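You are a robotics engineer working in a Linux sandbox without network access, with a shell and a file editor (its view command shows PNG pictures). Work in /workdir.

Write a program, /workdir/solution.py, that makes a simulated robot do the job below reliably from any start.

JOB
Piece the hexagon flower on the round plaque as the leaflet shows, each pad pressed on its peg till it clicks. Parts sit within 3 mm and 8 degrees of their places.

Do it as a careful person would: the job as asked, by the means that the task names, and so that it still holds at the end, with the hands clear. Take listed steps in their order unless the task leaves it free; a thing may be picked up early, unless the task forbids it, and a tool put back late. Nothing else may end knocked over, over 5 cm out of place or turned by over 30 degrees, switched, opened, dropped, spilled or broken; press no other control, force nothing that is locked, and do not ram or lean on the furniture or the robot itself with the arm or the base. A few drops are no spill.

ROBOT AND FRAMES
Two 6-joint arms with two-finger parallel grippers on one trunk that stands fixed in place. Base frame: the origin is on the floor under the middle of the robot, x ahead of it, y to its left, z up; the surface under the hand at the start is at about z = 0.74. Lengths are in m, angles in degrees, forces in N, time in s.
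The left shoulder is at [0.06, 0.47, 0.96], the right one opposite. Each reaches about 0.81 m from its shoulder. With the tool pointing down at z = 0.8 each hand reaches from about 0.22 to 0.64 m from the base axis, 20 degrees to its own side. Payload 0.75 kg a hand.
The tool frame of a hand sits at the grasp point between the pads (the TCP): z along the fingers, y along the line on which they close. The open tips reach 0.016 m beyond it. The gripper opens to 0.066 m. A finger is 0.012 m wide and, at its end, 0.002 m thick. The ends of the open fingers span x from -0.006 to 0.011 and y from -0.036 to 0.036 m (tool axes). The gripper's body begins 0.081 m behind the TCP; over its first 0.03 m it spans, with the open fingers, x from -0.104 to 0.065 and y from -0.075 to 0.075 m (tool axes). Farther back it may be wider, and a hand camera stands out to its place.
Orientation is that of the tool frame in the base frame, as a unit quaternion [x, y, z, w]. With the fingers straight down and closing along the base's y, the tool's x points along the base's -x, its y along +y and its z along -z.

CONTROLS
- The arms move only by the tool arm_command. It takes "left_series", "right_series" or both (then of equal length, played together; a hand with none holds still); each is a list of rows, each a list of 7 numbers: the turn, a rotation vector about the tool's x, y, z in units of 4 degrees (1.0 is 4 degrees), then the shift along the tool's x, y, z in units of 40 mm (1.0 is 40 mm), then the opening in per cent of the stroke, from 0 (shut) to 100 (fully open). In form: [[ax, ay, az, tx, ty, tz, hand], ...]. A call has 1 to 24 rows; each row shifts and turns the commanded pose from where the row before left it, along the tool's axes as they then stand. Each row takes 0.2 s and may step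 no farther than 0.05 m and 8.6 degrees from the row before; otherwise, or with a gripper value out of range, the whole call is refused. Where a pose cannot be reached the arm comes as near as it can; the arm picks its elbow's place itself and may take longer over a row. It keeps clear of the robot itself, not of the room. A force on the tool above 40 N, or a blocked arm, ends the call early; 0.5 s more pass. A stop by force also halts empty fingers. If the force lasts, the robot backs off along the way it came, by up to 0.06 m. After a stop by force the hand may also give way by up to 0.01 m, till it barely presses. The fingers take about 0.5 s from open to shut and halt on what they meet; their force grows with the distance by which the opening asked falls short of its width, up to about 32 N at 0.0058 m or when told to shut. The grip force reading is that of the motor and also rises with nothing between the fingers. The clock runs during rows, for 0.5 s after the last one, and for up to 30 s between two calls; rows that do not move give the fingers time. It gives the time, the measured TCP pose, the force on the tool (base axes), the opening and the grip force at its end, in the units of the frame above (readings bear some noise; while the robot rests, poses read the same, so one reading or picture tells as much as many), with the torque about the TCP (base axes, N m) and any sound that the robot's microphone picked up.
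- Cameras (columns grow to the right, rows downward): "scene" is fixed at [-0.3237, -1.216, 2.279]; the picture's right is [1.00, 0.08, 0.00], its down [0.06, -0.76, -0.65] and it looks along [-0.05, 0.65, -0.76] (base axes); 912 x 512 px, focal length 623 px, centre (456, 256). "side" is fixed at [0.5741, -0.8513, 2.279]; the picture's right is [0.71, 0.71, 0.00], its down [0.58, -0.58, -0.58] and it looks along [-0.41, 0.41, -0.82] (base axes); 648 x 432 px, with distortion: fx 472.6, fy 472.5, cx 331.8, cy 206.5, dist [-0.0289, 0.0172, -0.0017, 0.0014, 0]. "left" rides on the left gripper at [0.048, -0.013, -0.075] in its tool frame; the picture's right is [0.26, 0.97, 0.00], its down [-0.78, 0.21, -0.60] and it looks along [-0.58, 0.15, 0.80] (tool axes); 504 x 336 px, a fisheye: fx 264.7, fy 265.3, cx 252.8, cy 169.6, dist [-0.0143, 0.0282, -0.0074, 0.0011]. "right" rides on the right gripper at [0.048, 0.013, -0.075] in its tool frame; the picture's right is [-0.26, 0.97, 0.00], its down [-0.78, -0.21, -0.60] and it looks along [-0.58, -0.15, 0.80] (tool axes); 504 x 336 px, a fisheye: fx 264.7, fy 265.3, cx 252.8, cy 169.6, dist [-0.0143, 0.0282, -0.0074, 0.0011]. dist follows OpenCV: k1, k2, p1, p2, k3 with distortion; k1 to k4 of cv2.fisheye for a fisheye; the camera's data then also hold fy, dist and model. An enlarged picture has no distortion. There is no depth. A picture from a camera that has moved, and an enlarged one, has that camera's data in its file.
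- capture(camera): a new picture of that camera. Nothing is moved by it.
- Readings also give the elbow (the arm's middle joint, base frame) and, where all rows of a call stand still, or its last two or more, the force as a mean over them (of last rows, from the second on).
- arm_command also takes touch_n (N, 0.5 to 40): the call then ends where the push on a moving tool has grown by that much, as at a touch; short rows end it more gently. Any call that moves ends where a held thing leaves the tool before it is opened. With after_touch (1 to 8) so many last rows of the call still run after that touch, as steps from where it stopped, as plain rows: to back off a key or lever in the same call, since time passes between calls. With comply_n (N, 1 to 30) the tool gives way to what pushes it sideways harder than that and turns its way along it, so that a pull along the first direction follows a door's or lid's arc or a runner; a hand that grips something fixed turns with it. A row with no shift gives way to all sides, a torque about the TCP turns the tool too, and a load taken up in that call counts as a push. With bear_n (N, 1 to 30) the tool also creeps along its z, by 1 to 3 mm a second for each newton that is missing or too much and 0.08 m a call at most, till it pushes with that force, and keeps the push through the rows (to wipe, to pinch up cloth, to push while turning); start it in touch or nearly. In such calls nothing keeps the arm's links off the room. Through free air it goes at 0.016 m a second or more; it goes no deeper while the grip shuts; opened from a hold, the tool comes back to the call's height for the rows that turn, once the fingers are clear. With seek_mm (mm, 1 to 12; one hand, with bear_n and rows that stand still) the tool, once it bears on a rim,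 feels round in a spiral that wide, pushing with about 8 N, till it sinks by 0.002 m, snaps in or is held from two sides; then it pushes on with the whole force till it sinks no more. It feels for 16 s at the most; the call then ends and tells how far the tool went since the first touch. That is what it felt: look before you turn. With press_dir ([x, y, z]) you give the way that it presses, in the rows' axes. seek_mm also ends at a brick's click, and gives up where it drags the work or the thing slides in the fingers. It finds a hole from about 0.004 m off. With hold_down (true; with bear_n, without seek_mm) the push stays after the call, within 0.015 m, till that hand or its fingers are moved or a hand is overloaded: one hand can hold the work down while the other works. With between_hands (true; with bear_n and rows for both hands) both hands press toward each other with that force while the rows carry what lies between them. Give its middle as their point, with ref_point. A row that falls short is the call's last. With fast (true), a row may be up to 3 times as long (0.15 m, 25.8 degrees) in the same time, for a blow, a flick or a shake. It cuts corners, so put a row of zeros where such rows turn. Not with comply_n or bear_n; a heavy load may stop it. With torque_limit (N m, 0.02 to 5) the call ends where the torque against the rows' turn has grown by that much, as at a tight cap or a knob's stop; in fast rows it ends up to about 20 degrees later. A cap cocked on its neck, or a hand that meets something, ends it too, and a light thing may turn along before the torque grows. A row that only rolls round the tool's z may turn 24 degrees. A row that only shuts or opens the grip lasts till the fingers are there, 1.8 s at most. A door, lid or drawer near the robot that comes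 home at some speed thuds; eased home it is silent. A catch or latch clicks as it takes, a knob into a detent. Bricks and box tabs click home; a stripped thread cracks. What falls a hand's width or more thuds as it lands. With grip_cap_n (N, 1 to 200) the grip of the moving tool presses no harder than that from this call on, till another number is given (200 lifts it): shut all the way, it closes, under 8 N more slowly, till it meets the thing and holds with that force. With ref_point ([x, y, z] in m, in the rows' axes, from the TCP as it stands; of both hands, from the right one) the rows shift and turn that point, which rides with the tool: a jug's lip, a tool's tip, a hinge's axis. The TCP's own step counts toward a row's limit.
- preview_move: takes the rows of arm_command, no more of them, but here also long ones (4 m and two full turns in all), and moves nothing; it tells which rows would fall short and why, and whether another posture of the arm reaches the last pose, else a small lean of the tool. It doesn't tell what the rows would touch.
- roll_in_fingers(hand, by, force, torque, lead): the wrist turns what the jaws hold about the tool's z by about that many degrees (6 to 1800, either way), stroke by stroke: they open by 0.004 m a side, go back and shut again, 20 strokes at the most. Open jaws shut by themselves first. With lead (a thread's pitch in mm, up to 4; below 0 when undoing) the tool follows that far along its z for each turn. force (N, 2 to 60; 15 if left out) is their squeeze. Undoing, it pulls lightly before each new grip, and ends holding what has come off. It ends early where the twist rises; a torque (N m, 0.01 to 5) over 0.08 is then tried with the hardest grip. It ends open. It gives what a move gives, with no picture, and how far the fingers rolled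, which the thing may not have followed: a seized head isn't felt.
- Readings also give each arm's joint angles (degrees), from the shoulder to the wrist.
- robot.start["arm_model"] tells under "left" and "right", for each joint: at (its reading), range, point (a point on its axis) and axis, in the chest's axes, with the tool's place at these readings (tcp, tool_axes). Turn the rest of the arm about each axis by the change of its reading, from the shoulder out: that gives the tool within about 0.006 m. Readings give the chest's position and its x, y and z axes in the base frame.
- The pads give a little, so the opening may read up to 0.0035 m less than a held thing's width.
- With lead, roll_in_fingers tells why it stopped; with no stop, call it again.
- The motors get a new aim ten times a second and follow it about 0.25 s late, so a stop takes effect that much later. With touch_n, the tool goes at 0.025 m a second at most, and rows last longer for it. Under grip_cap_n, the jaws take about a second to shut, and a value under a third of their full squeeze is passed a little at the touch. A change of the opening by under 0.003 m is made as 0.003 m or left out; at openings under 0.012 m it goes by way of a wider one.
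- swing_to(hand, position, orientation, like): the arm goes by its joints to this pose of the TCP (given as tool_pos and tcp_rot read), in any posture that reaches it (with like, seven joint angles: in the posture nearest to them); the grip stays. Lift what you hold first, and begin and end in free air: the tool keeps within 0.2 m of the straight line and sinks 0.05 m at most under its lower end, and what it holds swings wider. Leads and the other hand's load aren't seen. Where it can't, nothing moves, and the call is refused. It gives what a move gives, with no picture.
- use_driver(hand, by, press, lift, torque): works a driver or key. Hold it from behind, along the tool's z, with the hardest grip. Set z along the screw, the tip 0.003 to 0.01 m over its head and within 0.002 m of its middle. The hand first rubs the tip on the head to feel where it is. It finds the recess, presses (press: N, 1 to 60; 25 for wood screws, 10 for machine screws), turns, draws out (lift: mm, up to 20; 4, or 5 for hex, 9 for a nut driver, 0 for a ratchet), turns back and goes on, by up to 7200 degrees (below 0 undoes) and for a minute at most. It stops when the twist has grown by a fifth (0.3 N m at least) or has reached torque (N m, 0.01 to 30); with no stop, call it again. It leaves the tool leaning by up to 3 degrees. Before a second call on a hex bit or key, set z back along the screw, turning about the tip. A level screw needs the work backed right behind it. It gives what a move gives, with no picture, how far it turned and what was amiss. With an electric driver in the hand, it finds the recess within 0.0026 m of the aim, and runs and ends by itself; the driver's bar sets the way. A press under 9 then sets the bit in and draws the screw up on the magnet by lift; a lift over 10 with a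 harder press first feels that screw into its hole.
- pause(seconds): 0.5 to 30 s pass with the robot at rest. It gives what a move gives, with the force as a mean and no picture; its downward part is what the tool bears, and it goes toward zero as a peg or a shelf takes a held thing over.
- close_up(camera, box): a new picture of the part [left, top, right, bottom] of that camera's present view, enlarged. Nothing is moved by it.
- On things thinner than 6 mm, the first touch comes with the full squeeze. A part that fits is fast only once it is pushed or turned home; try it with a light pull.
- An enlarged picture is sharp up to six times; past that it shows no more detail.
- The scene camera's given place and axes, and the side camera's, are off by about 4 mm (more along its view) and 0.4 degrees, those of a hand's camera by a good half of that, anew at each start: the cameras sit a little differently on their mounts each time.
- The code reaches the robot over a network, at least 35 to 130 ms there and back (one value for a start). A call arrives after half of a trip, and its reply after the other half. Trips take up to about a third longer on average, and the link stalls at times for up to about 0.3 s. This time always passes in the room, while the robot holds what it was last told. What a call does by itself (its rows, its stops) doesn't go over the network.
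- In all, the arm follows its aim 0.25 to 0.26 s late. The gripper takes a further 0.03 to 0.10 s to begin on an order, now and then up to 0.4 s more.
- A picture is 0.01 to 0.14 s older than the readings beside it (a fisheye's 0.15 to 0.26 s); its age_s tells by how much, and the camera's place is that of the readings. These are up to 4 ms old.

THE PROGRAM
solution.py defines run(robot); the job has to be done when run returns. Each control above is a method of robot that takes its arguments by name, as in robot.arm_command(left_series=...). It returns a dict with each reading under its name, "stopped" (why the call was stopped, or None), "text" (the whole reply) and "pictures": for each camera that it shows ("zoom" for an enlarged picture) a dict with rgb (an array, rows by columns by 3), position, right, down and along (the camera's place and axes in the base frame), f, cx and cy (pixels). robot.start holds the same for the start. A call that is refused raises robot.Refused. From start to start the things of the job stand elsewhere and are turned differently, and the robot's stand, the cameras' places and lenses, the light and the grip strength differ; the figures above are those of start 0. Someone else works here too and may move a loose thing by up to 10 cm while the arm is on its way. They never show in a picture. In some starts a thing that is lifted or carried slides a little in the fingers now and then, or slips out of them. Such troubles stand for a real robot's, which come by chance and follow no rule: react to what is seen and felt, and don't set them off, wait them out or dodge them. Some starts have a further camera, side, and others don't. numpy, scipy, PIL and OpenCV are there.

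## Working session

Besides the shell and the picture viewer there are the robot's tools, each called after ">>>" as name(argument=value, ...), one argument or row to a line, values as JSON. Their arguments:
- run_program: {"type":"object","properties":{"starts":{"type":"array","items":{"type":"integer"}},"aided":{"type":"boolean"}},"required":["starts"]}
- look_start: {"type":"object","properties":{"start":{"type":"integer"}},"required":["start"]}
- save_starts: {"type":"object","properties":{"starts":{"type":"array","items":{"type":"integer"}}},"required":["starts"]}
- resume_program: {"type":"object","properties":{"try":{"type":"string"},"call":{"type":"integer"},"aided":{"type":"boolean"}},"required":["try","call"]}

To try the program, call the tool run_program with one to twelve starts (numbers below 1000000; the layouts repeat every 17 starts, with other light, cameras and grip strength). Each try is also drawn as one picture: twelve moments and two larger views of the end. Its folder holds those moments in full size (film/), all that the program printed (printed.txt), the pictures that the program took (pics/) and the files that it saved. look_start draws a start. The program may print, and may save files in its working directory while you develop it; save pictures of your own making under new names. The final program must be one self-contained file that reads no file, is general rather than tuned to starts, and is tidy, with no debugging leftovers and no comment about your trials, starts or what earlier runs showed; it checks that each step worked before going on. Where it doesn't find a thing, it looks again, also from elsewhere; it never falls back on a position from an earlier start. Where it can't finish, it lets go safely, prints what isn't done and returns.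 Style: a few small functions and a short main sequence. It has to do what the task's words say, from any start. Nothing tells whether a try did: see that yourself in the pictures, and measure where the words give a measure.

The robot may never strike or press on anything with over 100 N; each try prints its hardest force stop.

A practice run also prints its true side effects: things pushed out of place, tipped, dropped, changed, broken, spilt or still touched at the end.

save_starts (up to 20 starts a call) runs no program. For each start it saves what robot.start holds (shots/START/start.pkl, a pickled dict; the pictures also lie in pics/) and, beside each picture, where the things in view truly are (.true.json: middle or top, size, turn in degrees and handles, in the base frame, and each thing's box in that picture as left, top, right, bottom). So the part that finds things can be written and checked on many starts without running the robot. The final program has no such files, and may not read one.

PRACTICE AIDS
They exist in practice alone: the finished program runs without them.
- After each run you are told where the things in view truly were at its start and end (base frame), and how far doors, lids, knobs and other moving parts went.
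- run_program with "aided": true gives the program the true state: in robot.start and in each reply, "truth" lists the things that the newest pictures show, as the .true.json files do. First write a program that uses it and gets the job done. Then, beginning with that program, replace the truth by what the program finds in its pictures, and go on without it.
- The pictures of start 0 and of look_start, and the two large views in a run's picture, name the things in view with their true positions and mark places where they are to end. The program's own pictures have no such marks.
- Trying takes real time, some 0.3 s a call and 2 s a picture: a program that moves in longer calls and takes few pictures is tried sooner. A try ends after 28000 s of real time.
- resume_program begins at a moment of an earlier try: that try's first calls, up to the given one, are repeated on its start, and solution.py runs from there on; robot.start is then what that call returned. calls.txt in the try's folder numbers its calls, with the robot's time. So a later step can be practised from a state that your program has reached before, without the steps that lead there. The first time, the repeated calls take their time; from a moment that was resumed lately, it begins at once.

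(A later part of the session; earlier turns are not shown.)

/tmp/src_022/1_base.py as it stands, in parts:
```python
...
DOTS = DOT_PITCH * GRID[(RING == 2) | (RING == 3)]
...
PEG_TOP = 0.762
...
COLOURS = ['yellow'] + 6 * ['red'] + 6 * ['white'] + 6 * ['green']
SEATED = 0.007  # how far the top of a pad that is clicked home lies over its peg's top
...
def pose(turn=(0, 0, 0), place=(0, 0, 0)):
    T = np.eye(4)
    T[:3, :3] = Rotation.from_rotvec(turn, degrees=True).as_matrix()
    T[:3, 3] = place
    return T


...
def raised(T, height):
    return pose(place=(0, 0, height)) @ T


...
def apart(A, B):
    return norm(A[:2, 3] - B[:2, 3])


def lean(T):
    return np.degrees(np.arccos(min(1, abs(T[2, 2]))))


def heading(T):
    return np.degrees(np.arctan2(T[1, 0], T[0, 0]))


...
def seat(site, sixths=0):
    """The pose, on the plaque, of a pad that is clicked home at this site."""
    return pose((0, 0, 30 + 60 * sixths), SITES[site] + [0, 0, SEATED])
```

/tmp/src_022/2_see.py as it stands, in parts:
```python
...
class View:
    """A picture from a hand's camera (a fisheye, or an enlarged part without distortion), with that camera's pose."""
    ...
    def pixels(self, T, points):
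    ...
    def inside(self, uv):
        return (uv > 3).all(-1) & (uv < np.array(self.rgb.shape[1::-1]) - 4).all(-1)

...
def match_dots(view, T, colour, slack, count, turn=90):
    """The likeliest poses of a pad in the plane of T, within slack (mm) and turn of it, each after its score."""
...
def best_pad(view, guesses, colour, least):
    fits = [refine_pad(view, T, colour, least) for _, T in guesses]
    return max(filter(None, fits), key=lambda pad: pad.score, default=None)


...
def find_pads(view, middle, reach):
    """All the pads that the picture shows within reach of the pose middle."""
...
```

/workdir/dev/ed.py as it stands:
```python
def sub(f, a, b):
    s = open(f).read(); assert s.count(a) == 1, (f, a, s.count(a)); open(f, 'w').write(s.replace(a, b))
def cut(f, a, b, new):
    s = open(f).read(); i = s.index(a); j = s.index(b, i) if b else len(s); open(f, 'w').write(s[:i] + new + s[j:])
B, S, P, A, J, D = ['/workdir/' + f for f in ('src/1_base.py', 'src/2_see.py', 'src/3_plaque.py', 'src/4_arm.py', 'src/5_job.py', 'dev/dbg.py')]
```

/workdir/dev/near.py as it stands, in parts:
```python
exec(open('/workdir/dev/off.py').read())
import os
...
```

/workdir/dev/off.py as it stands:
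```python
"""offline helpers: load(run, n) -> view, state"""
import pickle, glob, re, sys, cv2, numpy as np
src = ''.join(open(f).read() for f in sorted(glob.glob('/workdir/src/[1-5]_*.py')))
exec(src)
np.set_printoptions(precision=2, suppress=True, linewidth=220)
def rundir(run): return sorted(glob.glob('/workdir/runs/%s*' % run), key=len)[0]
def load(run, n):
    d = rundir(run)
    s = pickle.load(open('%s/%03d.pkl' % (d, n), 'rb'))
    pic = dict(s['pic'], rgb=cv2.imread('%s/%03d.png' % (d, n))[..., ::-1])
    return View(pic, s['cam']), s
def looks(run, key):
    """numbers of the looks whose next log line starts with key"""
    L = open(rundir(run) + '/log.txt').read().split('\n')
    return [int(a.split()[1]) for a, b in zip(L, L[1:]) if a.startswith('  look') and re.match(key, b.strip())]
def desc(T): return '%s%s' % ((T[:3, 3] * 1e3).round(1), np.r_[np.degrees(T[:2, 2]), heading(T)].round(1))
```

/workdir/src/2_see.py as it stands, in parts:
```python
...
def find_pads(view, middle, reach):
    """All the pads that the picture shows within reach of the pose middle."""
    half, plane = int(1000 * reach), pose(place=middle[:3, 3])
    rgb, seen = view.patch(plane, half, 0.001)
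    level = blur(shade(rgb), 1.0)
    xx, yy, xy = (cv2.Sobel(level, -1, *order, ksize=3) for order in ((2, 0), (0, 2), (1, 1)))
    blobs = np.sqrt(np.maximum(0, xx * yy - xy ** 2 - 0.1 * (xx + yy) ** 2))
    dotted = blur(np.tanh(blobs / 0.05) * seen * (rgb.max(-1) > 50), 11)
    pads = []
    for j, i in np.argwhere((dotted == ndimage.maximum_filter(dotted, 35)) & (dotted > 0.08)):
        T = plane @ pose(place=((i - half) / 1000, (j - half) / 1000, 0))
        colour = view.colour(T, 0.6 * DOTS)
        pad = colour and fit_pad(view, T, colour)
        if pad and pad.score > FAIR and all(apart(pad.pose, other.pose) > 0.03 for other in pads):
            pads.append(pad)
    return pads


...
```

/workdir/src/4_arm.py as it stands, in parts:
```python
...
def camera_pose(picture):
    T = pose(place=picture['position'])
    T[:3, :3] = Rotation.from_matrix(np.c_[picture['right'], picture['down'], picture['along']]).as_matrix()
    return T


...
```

View /workdir/v/a.png

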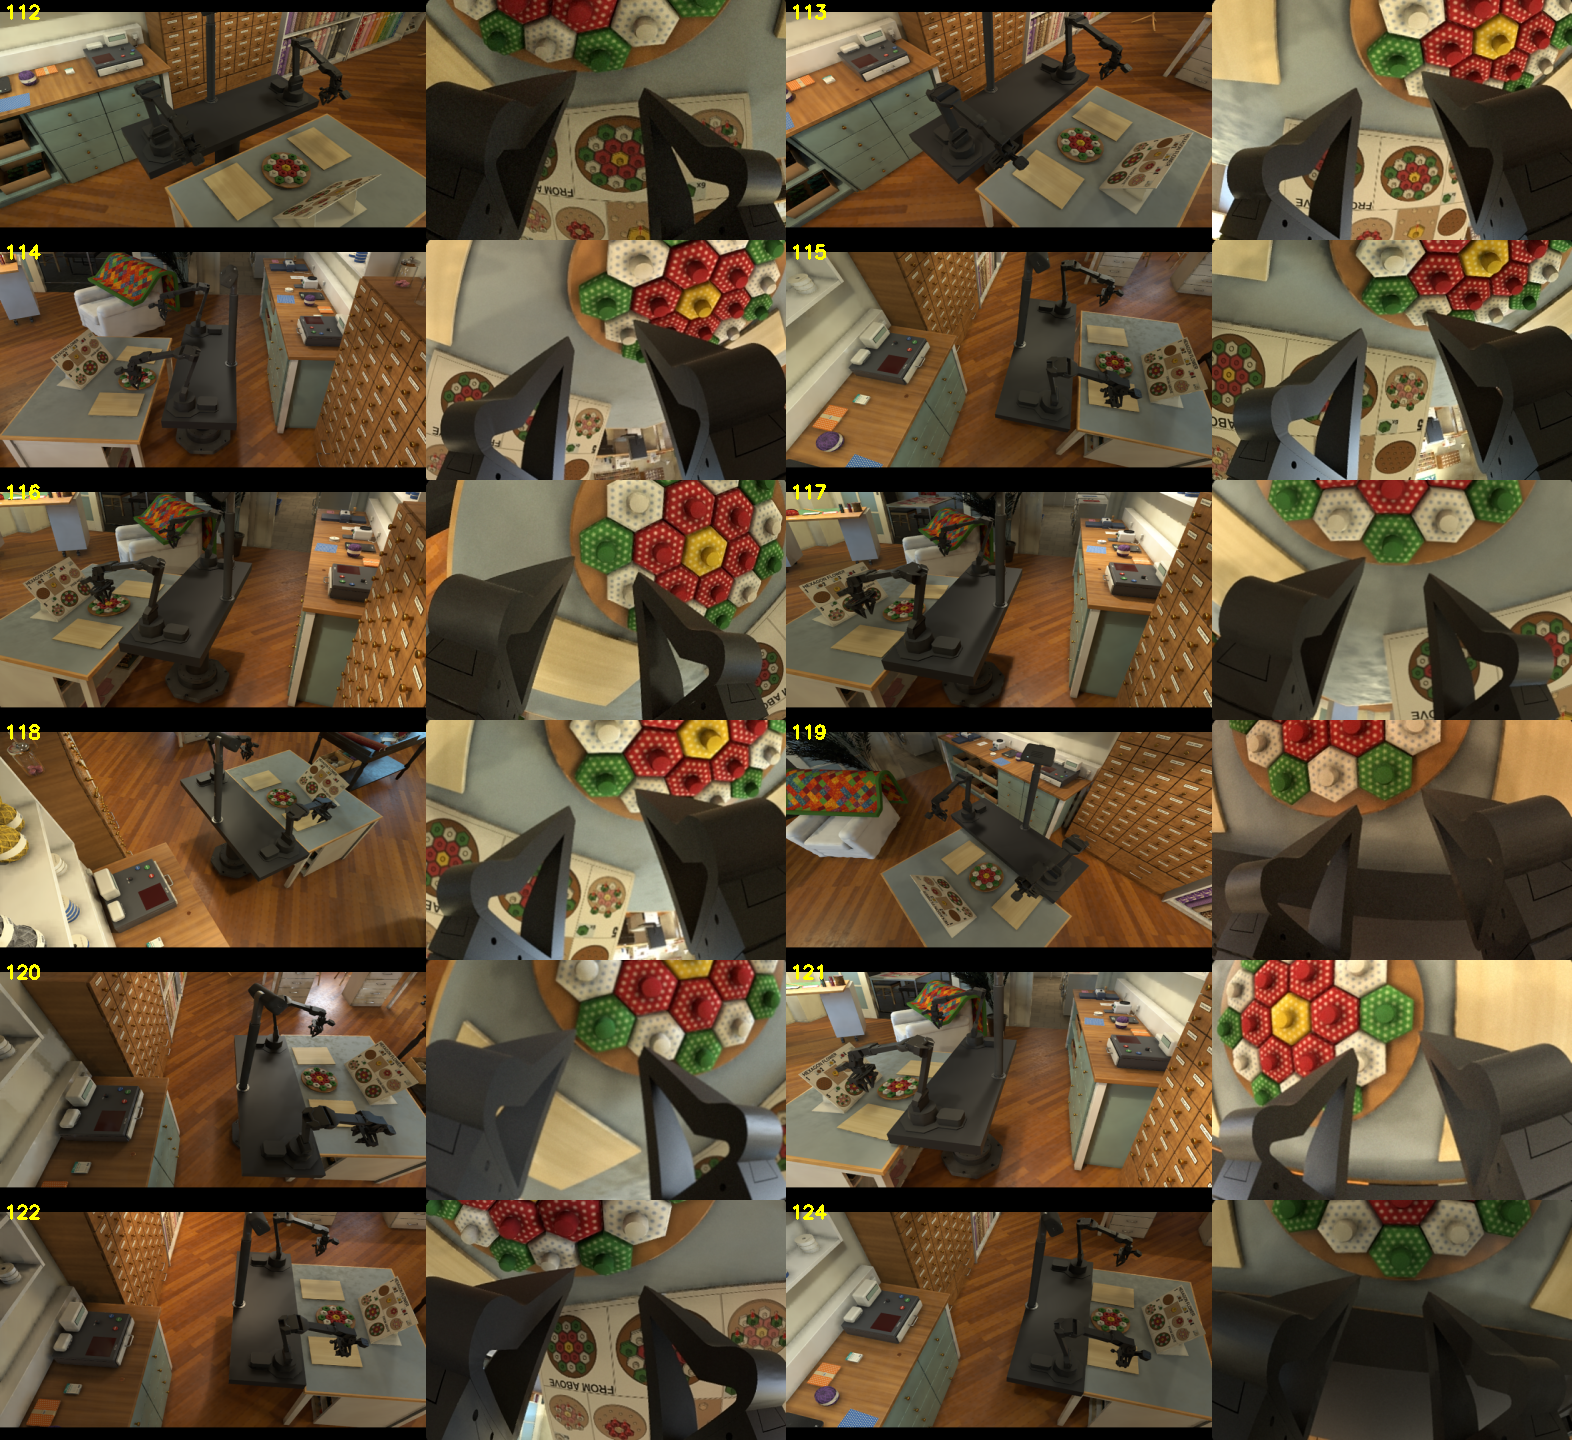

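```bash
cd /workdir; export OMP_NUM_THREADS=1 OPENBLAS_NUM_THREADS=1; cat > dev/measure.py <<'EOF'
exec(open('/workdir/dev/off.py').read())
import json, os
END = {112: (.481, .046, -3), 113: (.461, .054, -172), 114: (.436, .107, 2), 115: (.478, .024, -89), 116: (.507, .18, -91), 117: (.391, .083, -91),
       118: (.452, .029, -92), 119: (.356, .125, -85), 120: (.375, .157, -92), 121: (.384, .123, -91), 122: (.451, -.016, 6), 124: (.333, .054, 9)}
def plaque(x, y, a): return pose((0, 0, a), (x, y, PEG_TOP))
for s in map(int, sys.argv[1:]):
    x, y, a = END[s]; d = '/workdir/runs/022_start%d' % s; res = {k: [] for k in range(7, 19)}
    files = sorted(glob.glob(d + '/pics/*.json'), key=lambda f: int(os.path.basename(f).split('_')[0]))[-48:]
    P = plaque(x, y, a + 30)     # a pad of the truth's inner ring lies at the plaque's turn + 0 or 60 degrees
    P = plaque(x, y, a)
    for f in files:
        pic = json.load(open(f))
        if 'dist' not in pic or norm(np.subtract(pic['position'][:2], (x, y))) > 0.16 or pic['position'][2] > 0.95: continue
        pic['rgb'] = cv2.imread(f[:-4] + 'png')[..., ::-1]; v = View(pic, camera_pose(pic))
        pads = [p for p in find_pads(v, raised(P, SEATED), 0.14) if p.score > 18]
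        for p in pads:
            if p.colour not in ('white', 'green'): continue
            for r in pads:
                rel = inv(r.pose) @ p.pose
                if r.colour != 'red' or norm(rel[:3, 3]) > 0.058 or norm(rel[:2, 3]) < 0.035: continue
                want = min((0.048 * np.array([np.cos(t), np.sin(t), 0]) for t in np.radians(30 + 60 * np.arange(6))), key=lambda w: norm(w - rel[:3, 3]))
                seats = {k: apart(P @ seat(k), p.pose) for k in res if COLOURS[k] == p.colour}; k = min(seats, key=seats.get)
                if seats[k] < 0.035: res[k].append((1e3 * abs(norm(rel[:2, 3]) - 0.048), 1e3 * abs(rel[2, 3]), abs((heading(rel) + 30) % 60 - 30), 1e3 * norm(want - rel[:3, 3])))
    med = np.array([np.median(r, axis=0) for r in res.values() if r])
    print(s, 'outer pads measured', len(med), 'unseen', [k for k, r in res.items() if not r], 'worst: distance %.1f height %.1f mm, turn %.1f deg, place %.1f mm' % tuple(med.max(0)), flush=True)
EOF
(timeout 560 python3 dev/measure.py 112 113 114 115 116 117 > /tmp/m1.txt 2>&1 & timeout 560 python3 dev/measure.py 118 119 120 121 122 124 > /tmp/m2.txt 2>&1; wait); cat /tmp/m1.txt /tmp/m2.txt
```

```text
112 outer pads measured 1 unseen [7, 8, 9, 10, 12, 13, 14, 15, 16, 17, 18] worst: distance 1.0 height 1.4 mm, turn 0.8 deg, place 2.1 mm
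Traceback (most recent call last):
  File "/workdir/dev/measure.py", line 25, in <module>
    print(s, 'outer pads measured', len(med), 'unseen', [k for k, r in res.items() if not r], 'worst: distance %.1f height %.1f mm, turn %.1f deg, place %.1f mm' % tuple(med.max(0)), flush=True)
                                                                                                                                                                          ~~~~~~~^^^
ValueError: zero-size array to reduction operation maximum which has no identity
Traceback (most recent call last):
  File "/workdir/dev/measure.py", line 25, in <module>
    print(s, 'outer pads measured', len(med), 'unseen', [k for k, r in res.items() if not r], 'worst: distance %.1f height %.1f mm, turn %.1f deg, place %.1f mm' % tuple(med.max(0)), flush=True)
                                                                                                                                                                          ~~~~~~~^^^
ValueError: zero-size array to reduction operation maximum which has no identity
```

```bash
cd /workdir; export OMP_NUM_THREADS=1 OPENBLAS_NUM_THREADS=1; python3 - <<'EOF'
exec(open('/workdir/dev/ed.py').read())
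M = '/workdir/dev/measure.py'
sub(M, "        pads = [p for p in find_pads(v, raised(P, SEATED), 0.14) if p.score > 18]\n",
"""        pads = []
        for k in range(1, 19):
            if v.inside(v.pixels(P @ seat(k), DOTS)).sum() > 18 and norm((P @ seat(k))[:3, 3] - v.camera[:3, 3]) < 0.19:
                p = best_pad(v, match_dots(v, P @ seat(k), COLOURS[k], 22, 4), COLOURS[k], 16)
                p = p and best_pad(v, [(0, p.pose)] + match_dots(v, p.pose, COLOURS[k], 8, 3), COLOURS[k], 16)
                if p and p.score > 12 and lean(p.pose) < 12: pads.append(p)
""")
EOF
(timeout 570 python3 dev/measure.py 112 113 114 115 116 117 > /tmp/m1.txt 2>&1 & timeout 570 python3 dev/measure.py 118 119 120 121 122 124 > /tmp/m2.txt 2>&1; wait); cat /tmp/m1.txt /tmp/m2.txt | cut -c1-200
```

```text
112 outer pads measured 9 unseen [8, 9, 18] worst: distance 0.3 height 1.3 mm, turn 1.3 deg, place 1.6 mm
113 outer pads measured 11 unseen [10] worst: distance 0.4 height 1.2 mm, turn 2.1 deg, place 1.5 mm
114 outer pads measured 10 unseen [9, 18] worst: distance 0.6 height 1.6 mm, turn 2.8 deg, place 2.0 mm
115 outer pads measured 12 unseen [] worst: distance 0.7 height 1.9 mm, turn 2.1 deg, place 2.1 mm
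116 outer pads measured 11 unseen [12] worst: distance 0.7 height 1.9 mm, turn 0.9 deg, place 2.2 mm
117 outer pads measured 10 unseen [12, 16] worst: distance 0.3 height 1.1 mm, turn 2.2 deg, place 1.4 mm
118 outer pads measured 10 unseen [7, 11] worst: distance 0.3 height 1.6 mm, turn 1.2 deg, place 2.0 mm
119 outer pads measured 8 unseen [8, 16, 17, 18] worst: distance 0.5 height 1.9 mm, turn 1.1 deg, place 1.9 mm
120 outer pads measured 10 unseen [7, 12] worst: distance 0.4 height 1.2 mm, turn 1.7 deg, place 1.4 mm
121 outer pads measured 10 unseen [9, 16] worst: distance 0.5 height 1.3 mm, turn 1.7 deg, place 1.4 mm
122 outer pads measured 10 unseen [9, 10] worst: distance 0.7 height 1.9 mm, turn 0.8 deg, place 2.0 mm
124 outer pads measured 9 unseen [11, 13, 18] worst: distance 0.5 height 2.4 mm, turn 1.0 deg, place 2.4 mm
```

```bash
cd /workdir; cmp solution.py /tmp/solution_022.py && echo same
```

```text
same
```

>>> run_program(
  starts=[123,125,126,127,128],
)

```text
start 123: the program ran to its end; ended at 1239 s after 938 calls; force stops 0; side effects: none; picture: runs/023_start123/film.png
truly, at the start (base frame, m): round plaque middle [0.426, 0.03, 0.751], turned 85.0 degrees; hexagon pad middle [0.331, 0.265, 0.761], turned -95.0 degrees; hexagon pad middle [0.411, -0.176, 0.761], turned -90.0 degrees; hexagon pad middle [0.522, 0.4, 0.761], turned 140.0 degrees; hexagon pad middle [0.318, -0.17, 0.761], turned 127.0 degrees; hexagon pad middle [0.563, -0.263, 0.761], turned 149.0 degrees; hexagon pad middle [0.42, 0.406, 0.761], turned -95.0 degrees; hexagon pad middle [0.491, 0.327, 0.761], turned -95.0 degrees; hexagon pad middle [0.611, 0.277, 0.758], turned -116.0 degrees; hexagon pad middle [0.337, 0.339, 0.761], turned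 -95.0 degrees; hexagon pad middle [0.411, -0.324, 0.761], turned -90.0 degrees; hexagon pad middle [0.335, 0.438, 0.761], turned 116.0 degrees; hexagon pad middle [0.506, -0.358, 0.761], turned -119.0 degrees; hexagon pad middle [0.313, -0.257, 0.761], turned 17.0 degrees; hexagon pad middle [0.548, -0.177, 0.761], turned 69.0 degrees; hexagon pad middle [0.509, 0.241, 0.761], turned -53.0 degrees
truly, at the end (base frame, m): round plaque middle [0.421, 0.031, 0.751], turned 86.0 degrees; hexagon pad middle [0.421, 0.031, 0.769], turned -94.0 degrees; hexagon pad middle [0.418, -0.016, 0.769], turned -95.0 degrees; hexagon pad middle [0.464, 0.052, 0.769], turned 86.0 degrees; hexagon pad middle [0.378, 0.011, 0.769], turned 145.0 degrees; hexagon pad middle [0.461, 0.004, 0.769], turned 145.0 degrees; hexagon pad middle [0.381, 0.058, 0.769], turned 146.0 degrees; hexagon pad middle [0.425, 0.079, 0.769], turned -94.0 degrees; hexagon pad middle [0.504, 0.025, 0.769], turned -155.0 degrees; hexagon pad middle [0.342, 0.085, 0.769], turned 146.0 degrees; hexagon pad middle [0.457, -0.043, 0.769], turned -95.0 degrees; hexagon pad middle [0.428, 0.127, 0.769], turned 146.0 degrees; hexagon pad middle [0.374, -0.037, 0.769], turned -155.0 degrees; hexagon pad middle [0.414, -0.064, 0.769], turned -35.0 degrees; hexagon pad middle [0.385, 0.106, 0.769], turned 86.0 degrees; hexagon pad middle [0.507, 0.073, 0.769], turned -94.0 degrees
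All pads are clicked home.

start 125: the program ran to its end; ended at 1248 s after 893 calls; force stops 0; side effects: none; picture: runs/023_start125/film.png
truly, at the start (base frame, m): round plaque middle [0.463, 0.042, 0.751], turned -94.0 degrees; hexagon pad middle [0.335, 0.256, 0.761], turned -90.0 degrees; hexagon pad middle [0.409, -0.178, 0.761], turned -89.0 degrees; hexagon pad middle [0.518, 0.406, 0.761], turned 139.0 degrees; hexagon pad middle [0.313, -0.157, 0.761], turned 2.0 degrees; hexagon pad middle [0.552, -0.252, 0.761], turned -74.0 degrees; hexagon pad middle [0.412, 0.404, 0.761], turned -90.0 degrees; hexagon pad middle [0.589, 0.432, 0.761], turned 0.0 degrees; hexagon pad middle [0.595, 0.241, 0.761], turned 178.0 degrees; hexagon pad middle [0.335, 0.33, 0.761], turned -90.0 degrees; hexagon pad middle [0.411, -0.326, 0.761], turned -89.0 degrees; hexagon pad middle [0.335, 0.404, 0.761], turned -90.0 degrees; hexagon pad middle [0.55, -0.356, 0.761], turned -177.0 degrees; hexagon pad middle [0.321, -0.255, 0.761], turned 7.0 degrees; hexagon pad middle [0.498, -0.153, 0.761], turned 129.0 degrees; hexagon pad middle [0.496, 0.221, 0.761], turned 95.0 degrees
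truly, at the end (base frame, m): round plaque middle [0.459, 0.041, 0.751], turned -93.0 degrees; hexagon pad middle [0.459, 0.041, 0.769], turned -93.0 degrees; hexagon pad middle [0.457, -0.007, 0.769], turned -94.0 degrees; hexagon pad middle [0.462, 0.089, 0.769], turned 147.0 degrees; hexagon pad middle [0.417, 0.019, 0.769], turned 27.0 degrees; hexagon pad middle [0.5, 0.015, 0.769], turned -34.0 degrees; hexagon pad middle [0.419, 0.067, 0.769], turned 147.0 degrees; hexagon pad middle [0.502, 0.063, 0.769], turned -33.0 degrees; hexagon pad middle [0.505, 0.111, 0.769], turned -153.0 degrees; hexagon pad middle [0.465, 0.137, 0.769], turned -33.0 degrees; hexagon pad middle [0.414, -0.029, 0.769], turned -152.0 degrees; hexagon pad middle [0.379, 0.094, 0.769], turned 146.0 degrees; hexagon pad middle [0.497, -0.033, 0.769], turned -153.0 degrees; hexagon pad middle [0.454, -0.055, 0.769], turned -34.0 degrees; hexagon pad middle [0.376, 0.046, 0.769], turned 147.0 degrees; hexagon pad middle [0.545, 0.084, 0.769], turned 88.0 degrees
All pads are clicked home.

start 126: the program ran to its end; ended at 1508 s after 1033 calls; force stops 0; side effects: none; picture: runs/023_start126/film.png
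truly, at the start (base frame, m): round plaque middle [0.38, 0.177, 0.751], turned -89.0 degrees; hexagon pad middle [0.237, 0.376, 0.761], turned -42.0 degrees; hexagon pad middle [0.318, -0.019, 0.761], turned -90.0 degrees; hexagon pad middle [0.389, 0.554, 0.761], turned -90.0 degrees; hexagon pad middle [0.241, -0.019, 0.761], turned -90.0 degrees; hexagon pad middle [0.482, -0.113, 0.761], turned -157.0 degrees; hexagon pad middle [0.312, 0.554, 0.761], turned -90.0 degrees; hexagon pad middle [0.479, 0.57, 0.761], turned 121.0 degrees; hexagon pad middle [0.515, 0.437, 0.758], turned -123.0 degrees; hexagon pad middle [0.23, 0.461, 0.761], turned -104.0 degrees; hexagon pad middle [0.317, -0.167, 0.761], turned -90.0 degrees; hexagon pad middle [0.235, 0.554, 0.761], turned -90.0 degrees; hexagon pad middle [0.43, -0.196, 0.761], turned -119.0 degrees; hexagon pad middle [0.24, -0.093, 0.761], turned -90.0 degrees; hexagon pad middle [0.395, -0.019, 0.761], turned -90.0 degrees; hexagon pad middle [0.389, 0.406, 0.761], turned -90.0 degrees
truly, at the end (base frame, m): round plaque middle [0.379, 0.178, 0.751], turned -89.0 degrees; hexagon pad middle [0.379, 0.178, 0.769], turned -89.0 degrees; hexagon pad middle [0.337, 0.201, 0.769], turned -148.0 degrees; hexagon pad middle [0.378, 0.226, 0.769], turned -89.0 degrees; hexagon pad middle [0.338, 0.153, 0.769], turned -149.0 degrees; hexagon pad middle [0.38, 0.13, 0.769], turned -149.0 degrees; hexagon pad middle [0.421, 0.155, 0.769], turned -149.0 degrees; hexagon pad middle [0.42, 0.203, 0.769], turned 91.0 degrees; hexagon pad middle [0.462, 0.179, 0.769], turned 151.0 degrees; hexagon pad middle [0.295, 0.224, 0.769], turned 153.0 degrees; hexagon pad middle [0.339, 0.105, 0.769], turned -89.0 degrees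; hexagon pad middle [0.461, 0.227, 0.769], turned -149.0 degrees; hexagon pad middle [0.419, 0.251, 0.769], turned -29.0 degrees; hexagon pad middle [0.377, 0.274, 0.769], turned -149.0 degrees; hexagon pad middle [0.422, 0.107, 0.769], turned -88.0 degrees; hexagon pad middle [0.297, 0.128, 0.769], turned -149.0 degrees
a red pad is not where it was
All pads are clicked home.

start 127: the program ran to its end; ended at 1405 s after 936 calls; force stops 0; side effects: none; picture: runs/023_start127/film.png
truly, at the start (base frame, m): round plaque middle [0.387, 0.005, 0.751], turned -179.0 degrees; hexagon pad middle [0.221, 0.2, 0.761], turned -89.0 degrees; hexagon pad middle [0.314, -0.226, 0.761], turned -90.0 degrees; hexagon pad middle [0.474, 0.362, 0.761], turned 43.0 degrees; hexagon pad middle [0.237, -0.226, 0.761], turned -90.0 degrees; hexagon pad middle [0.47, -0.342, 0.761], turned -108.0 degrees; hexagon pad middle [0.323, 0.345, 0.761], turned -177.0 degrees; hexagon pad middle [0.401, 0.299, 0.761], turned 170.0 degrees; hexagon pad middle [0.51, 0.244, 0.757], turned 93.0 degrees; hexagon pad middle [0.22, 0.274, 0.761], turned -89.0 degrees; hexagon pad middle [0.313, -0.374, 0.761], turned -90.0 degrees; hexagon pad middle [0.241, 0.374, 0.761], turned -9.0 degrees; hexagon pad middle [0.39, -0.375, 0.761], turned -90.0 degrees; hexagon pad middle [0.236, -0.3, 0.761], turned -90.0 degrees; hexagon pad middle [0.435, -0.197, 0.761], turned -93.0 degrees; hexagon pad middle [0.375, 0.202, 0.761], turned -89.0 degrees
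truly, at the end (base frame, m): round plaque middle [0.387, 0.004, 0.751], turned -179.0 degrees; hexagon pad middle [0.387, 0.004, 0.769], turned 0.0 degrees; hexagon pad middle [0.411, -0.037, 0.769], turned -120.0 degrees; hexagon pad middle [0.339, 0.004, 0.769], turned -59.0 degrees; hexagon pad middle [0.363, -0.038, 0.769], turned -118.0 degrees; hexagon pad middle [0.435, 0.005, 0.769], turned -60.0 degrees; hexagon pad middle [0.363, 0.046, 0.769], turned -119.0 degrees; hexagon pad middle [0.411, 0.046, 0.769], turned 180.0 degrees; hexagon pad middle [0.459, 0.046, 0.769], turned 121.0 degrees; hexagon pad middle [0.338, 0.087, 0.769], turned -60.0 degrees; hexagon pad middle [0.388, -0.079, 0.769], turned -119.0 degrees; hexagon pad middle [0.434, 0.088, 0.769], turned 1.0 degrees; hexagon pad middle [0.459, -0.037, 0.769], turned -59.0 degrees; hexagon pad middle [0.34, -0.079, 0.769], turned -118.0 degrees; hexagon pad middle [0.315, 0.045, 0.769], turned -59.0 degrees; hexagon pad middle [0.483, 0.005, 0.769], turned -59.0 degrees
a red pad is not where it was
All pads are clicked home.

start 128: the program ran to its end; ended at 1294 s after 1037 calls; force stops 0; side effects: none; picture: runs/023_start128/film.png
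truly, at the start (base frame, m): round plaque middle [0.397, 0.154, 0.751], turned -92.0 degrees; hexagon pad middle [0.285, 0.356, 0.761], turned -90.0 degrees; hexagon pad middle [0.367, -0.071, 0.761], turned -89.0 degrees; hexagon pad middle [0.432, 0.524, 0.761], turned -90.0 degrees; hexagon pad middle [0.29, -0.073, 0.761], turned -89.0 degrees; hexagon pad middle [0.532, -0.135, 0.761], turned 120.0 degrees; hexagon pad middle [0.355, 0.448, 0.761], turned 82.0 degrees; hexagon pad middle [0.439, 0.43, 0.761], turned -90.0 degrees; hexagon pad middle [0.533, 0.344, 0.761], turned -29.0 degrees; hexagon pad middle [0.285, 0.43, 0.761], turned -90.0 degrees; hexagon pad middle [0.37, -0.219, 0.761], turned -89.0 degrees; hexagon pad middle [0.285, 0.504, 0.761], turned -90.0 degrees; hexagon pad middle [0.505, -0.243, 0.761], turned 162.0 degrees; hexagon pad middle [0.265, -0.179, 0.761], turned 104.0 degrees; hexagon pad middle [0.478, -0.058, 0.761], turned 166.0 degrees; hexagon pad middle [0.539, 0.529, 0.761], turned 30.0 degrees
truly, at the end (base frame, m): round plaque middle [0.394, 0.156, 0.751], turned -92.0 degrees; hexagon pad middle [0.394, 0.156, 0.769], turned -92.0 degrees; hexagon pad middle [0.435, 0.131, 0.769], turned -93.0 degrees; hexagon pad middle [0.353, 0.182, 0.769], turned 147.0 degrees; hexagon pad middle [0.436, 0.179, 0.769], turned -32.0 degrees; hexagon pad middle [0.392, 0.108, 0.769], turned 147.0 degrees; hexagon pad middle [0.396, 0.204, 0.769], turned 88.0 degrees; hexagon pad middle [0.352, 0.134, 0.769], turned -152.0 degrees; hexagon pad middle [0.311, 0.159, 0.769], turned -92.0 degrees; hexagon pad middle [0.313, 0.207, 0.769], turned 147.0 degrees; hexagon pad middle [0.438, 0.227, 0.769], turned -32.0 degrees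; hexagon pad middle [0.398, 0.252, 0.769], turned -92.0 degrees; hexagon pad middle [0.477, 0.153, 0.769], turned -92.0 degrees; hexagon pad middle [0.391, 0.06, 0.769], turned 27.0 degrees; hexagon pad middle [0.35, 0.086, 0.769], turned -152.0 degrees; hexagon pad middle [0.479, 0.201, 0.769], turned -32.0 degrees
All pads are clicked home.
```

```bash
cd /workdir; cmp solution.py runs/023_start128/solution.py && echo same
python3 - <<'EOF'
import glob, cv2, numpy as np, os
tiles=[]
for d in sorted(glob.glob('/workdir/runs/023_start*')):
    f=sorted(glob.glob(d+'/pics/*.png'), key=lambda f:int(os.path.basename(f).split('_')[0]))[-1]
    a=cv2.resize(cv2.imread(f),(450,300), interpolation=cv2.INTER_AREA)
    s=cv2.resize(cv2.imread(sorted(glob.glob(d+'/film/11_*.png'))[0]),(480,300), interpolation=cv2.INTER_AREA)
    t=np.hstack([s,a]); cv2.putText(t,d[-3:],(4,18),0,0.6,(0,255,255),2); tiles.append(t)
tiles.append(0*tiles[0])
cv2.imwrite('/workdir/v/a.png', np.vstack([np.hstack(tiles[i:i+2]) for i in range(0,6,2)]))
EOF
tail -22 solution.py
```

```text
same
        self.take(move.hand, move.pad, move.grasp)
        if move.site is None:
            self.set_down(move.spot)
        else:
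            self.put_on_peg(move.site)
            self.mishaps = 0


def run(robot):
    job = Job(robot)
    for hand in job.hands:
        hand.park()
    while job.next_sites() and job.mishaps < PATIENCE:
        try:
            job.step()
        except (Mishap, robot.Refused) as mishap:
            print(mishap)
            job.mishaps += 1
            job.recover()
    job.use(None)
    missing = [COLOURS[site] for site in range(len(SITES)) if site not in job.filled]
    print(f'Not done, still to be pressed on: {", ".join(missing)}' if missing else 'All pads are clicked home.')
```

View /workdir/v/a.png

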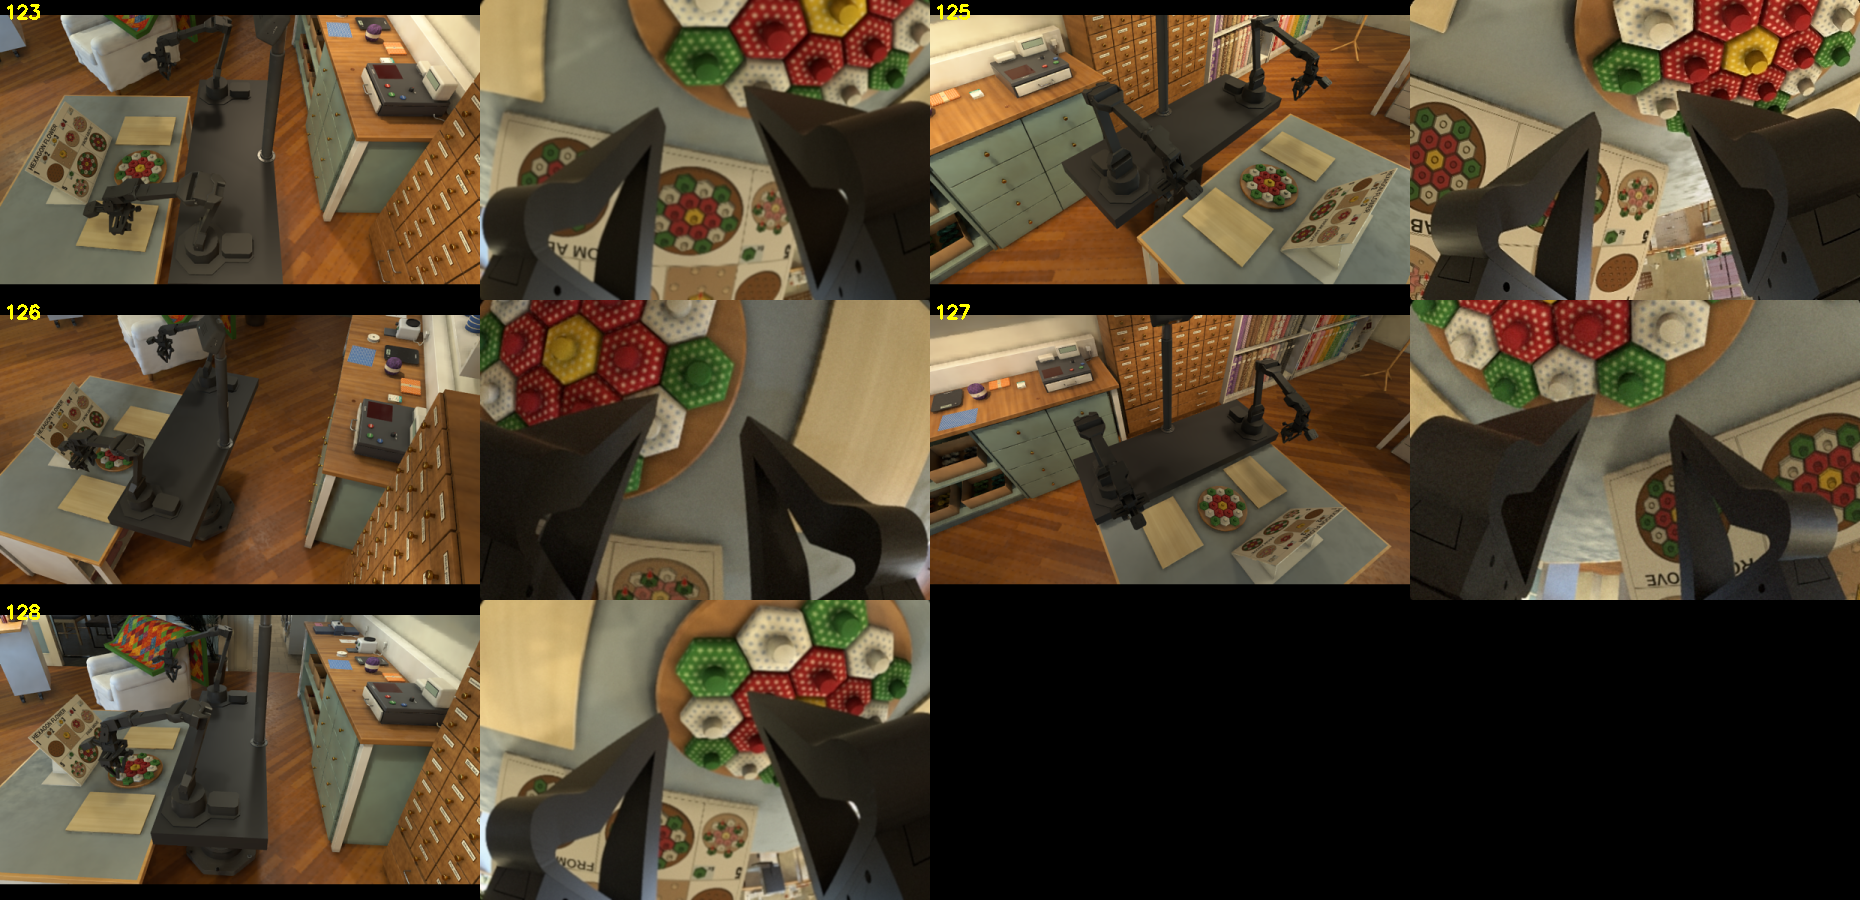

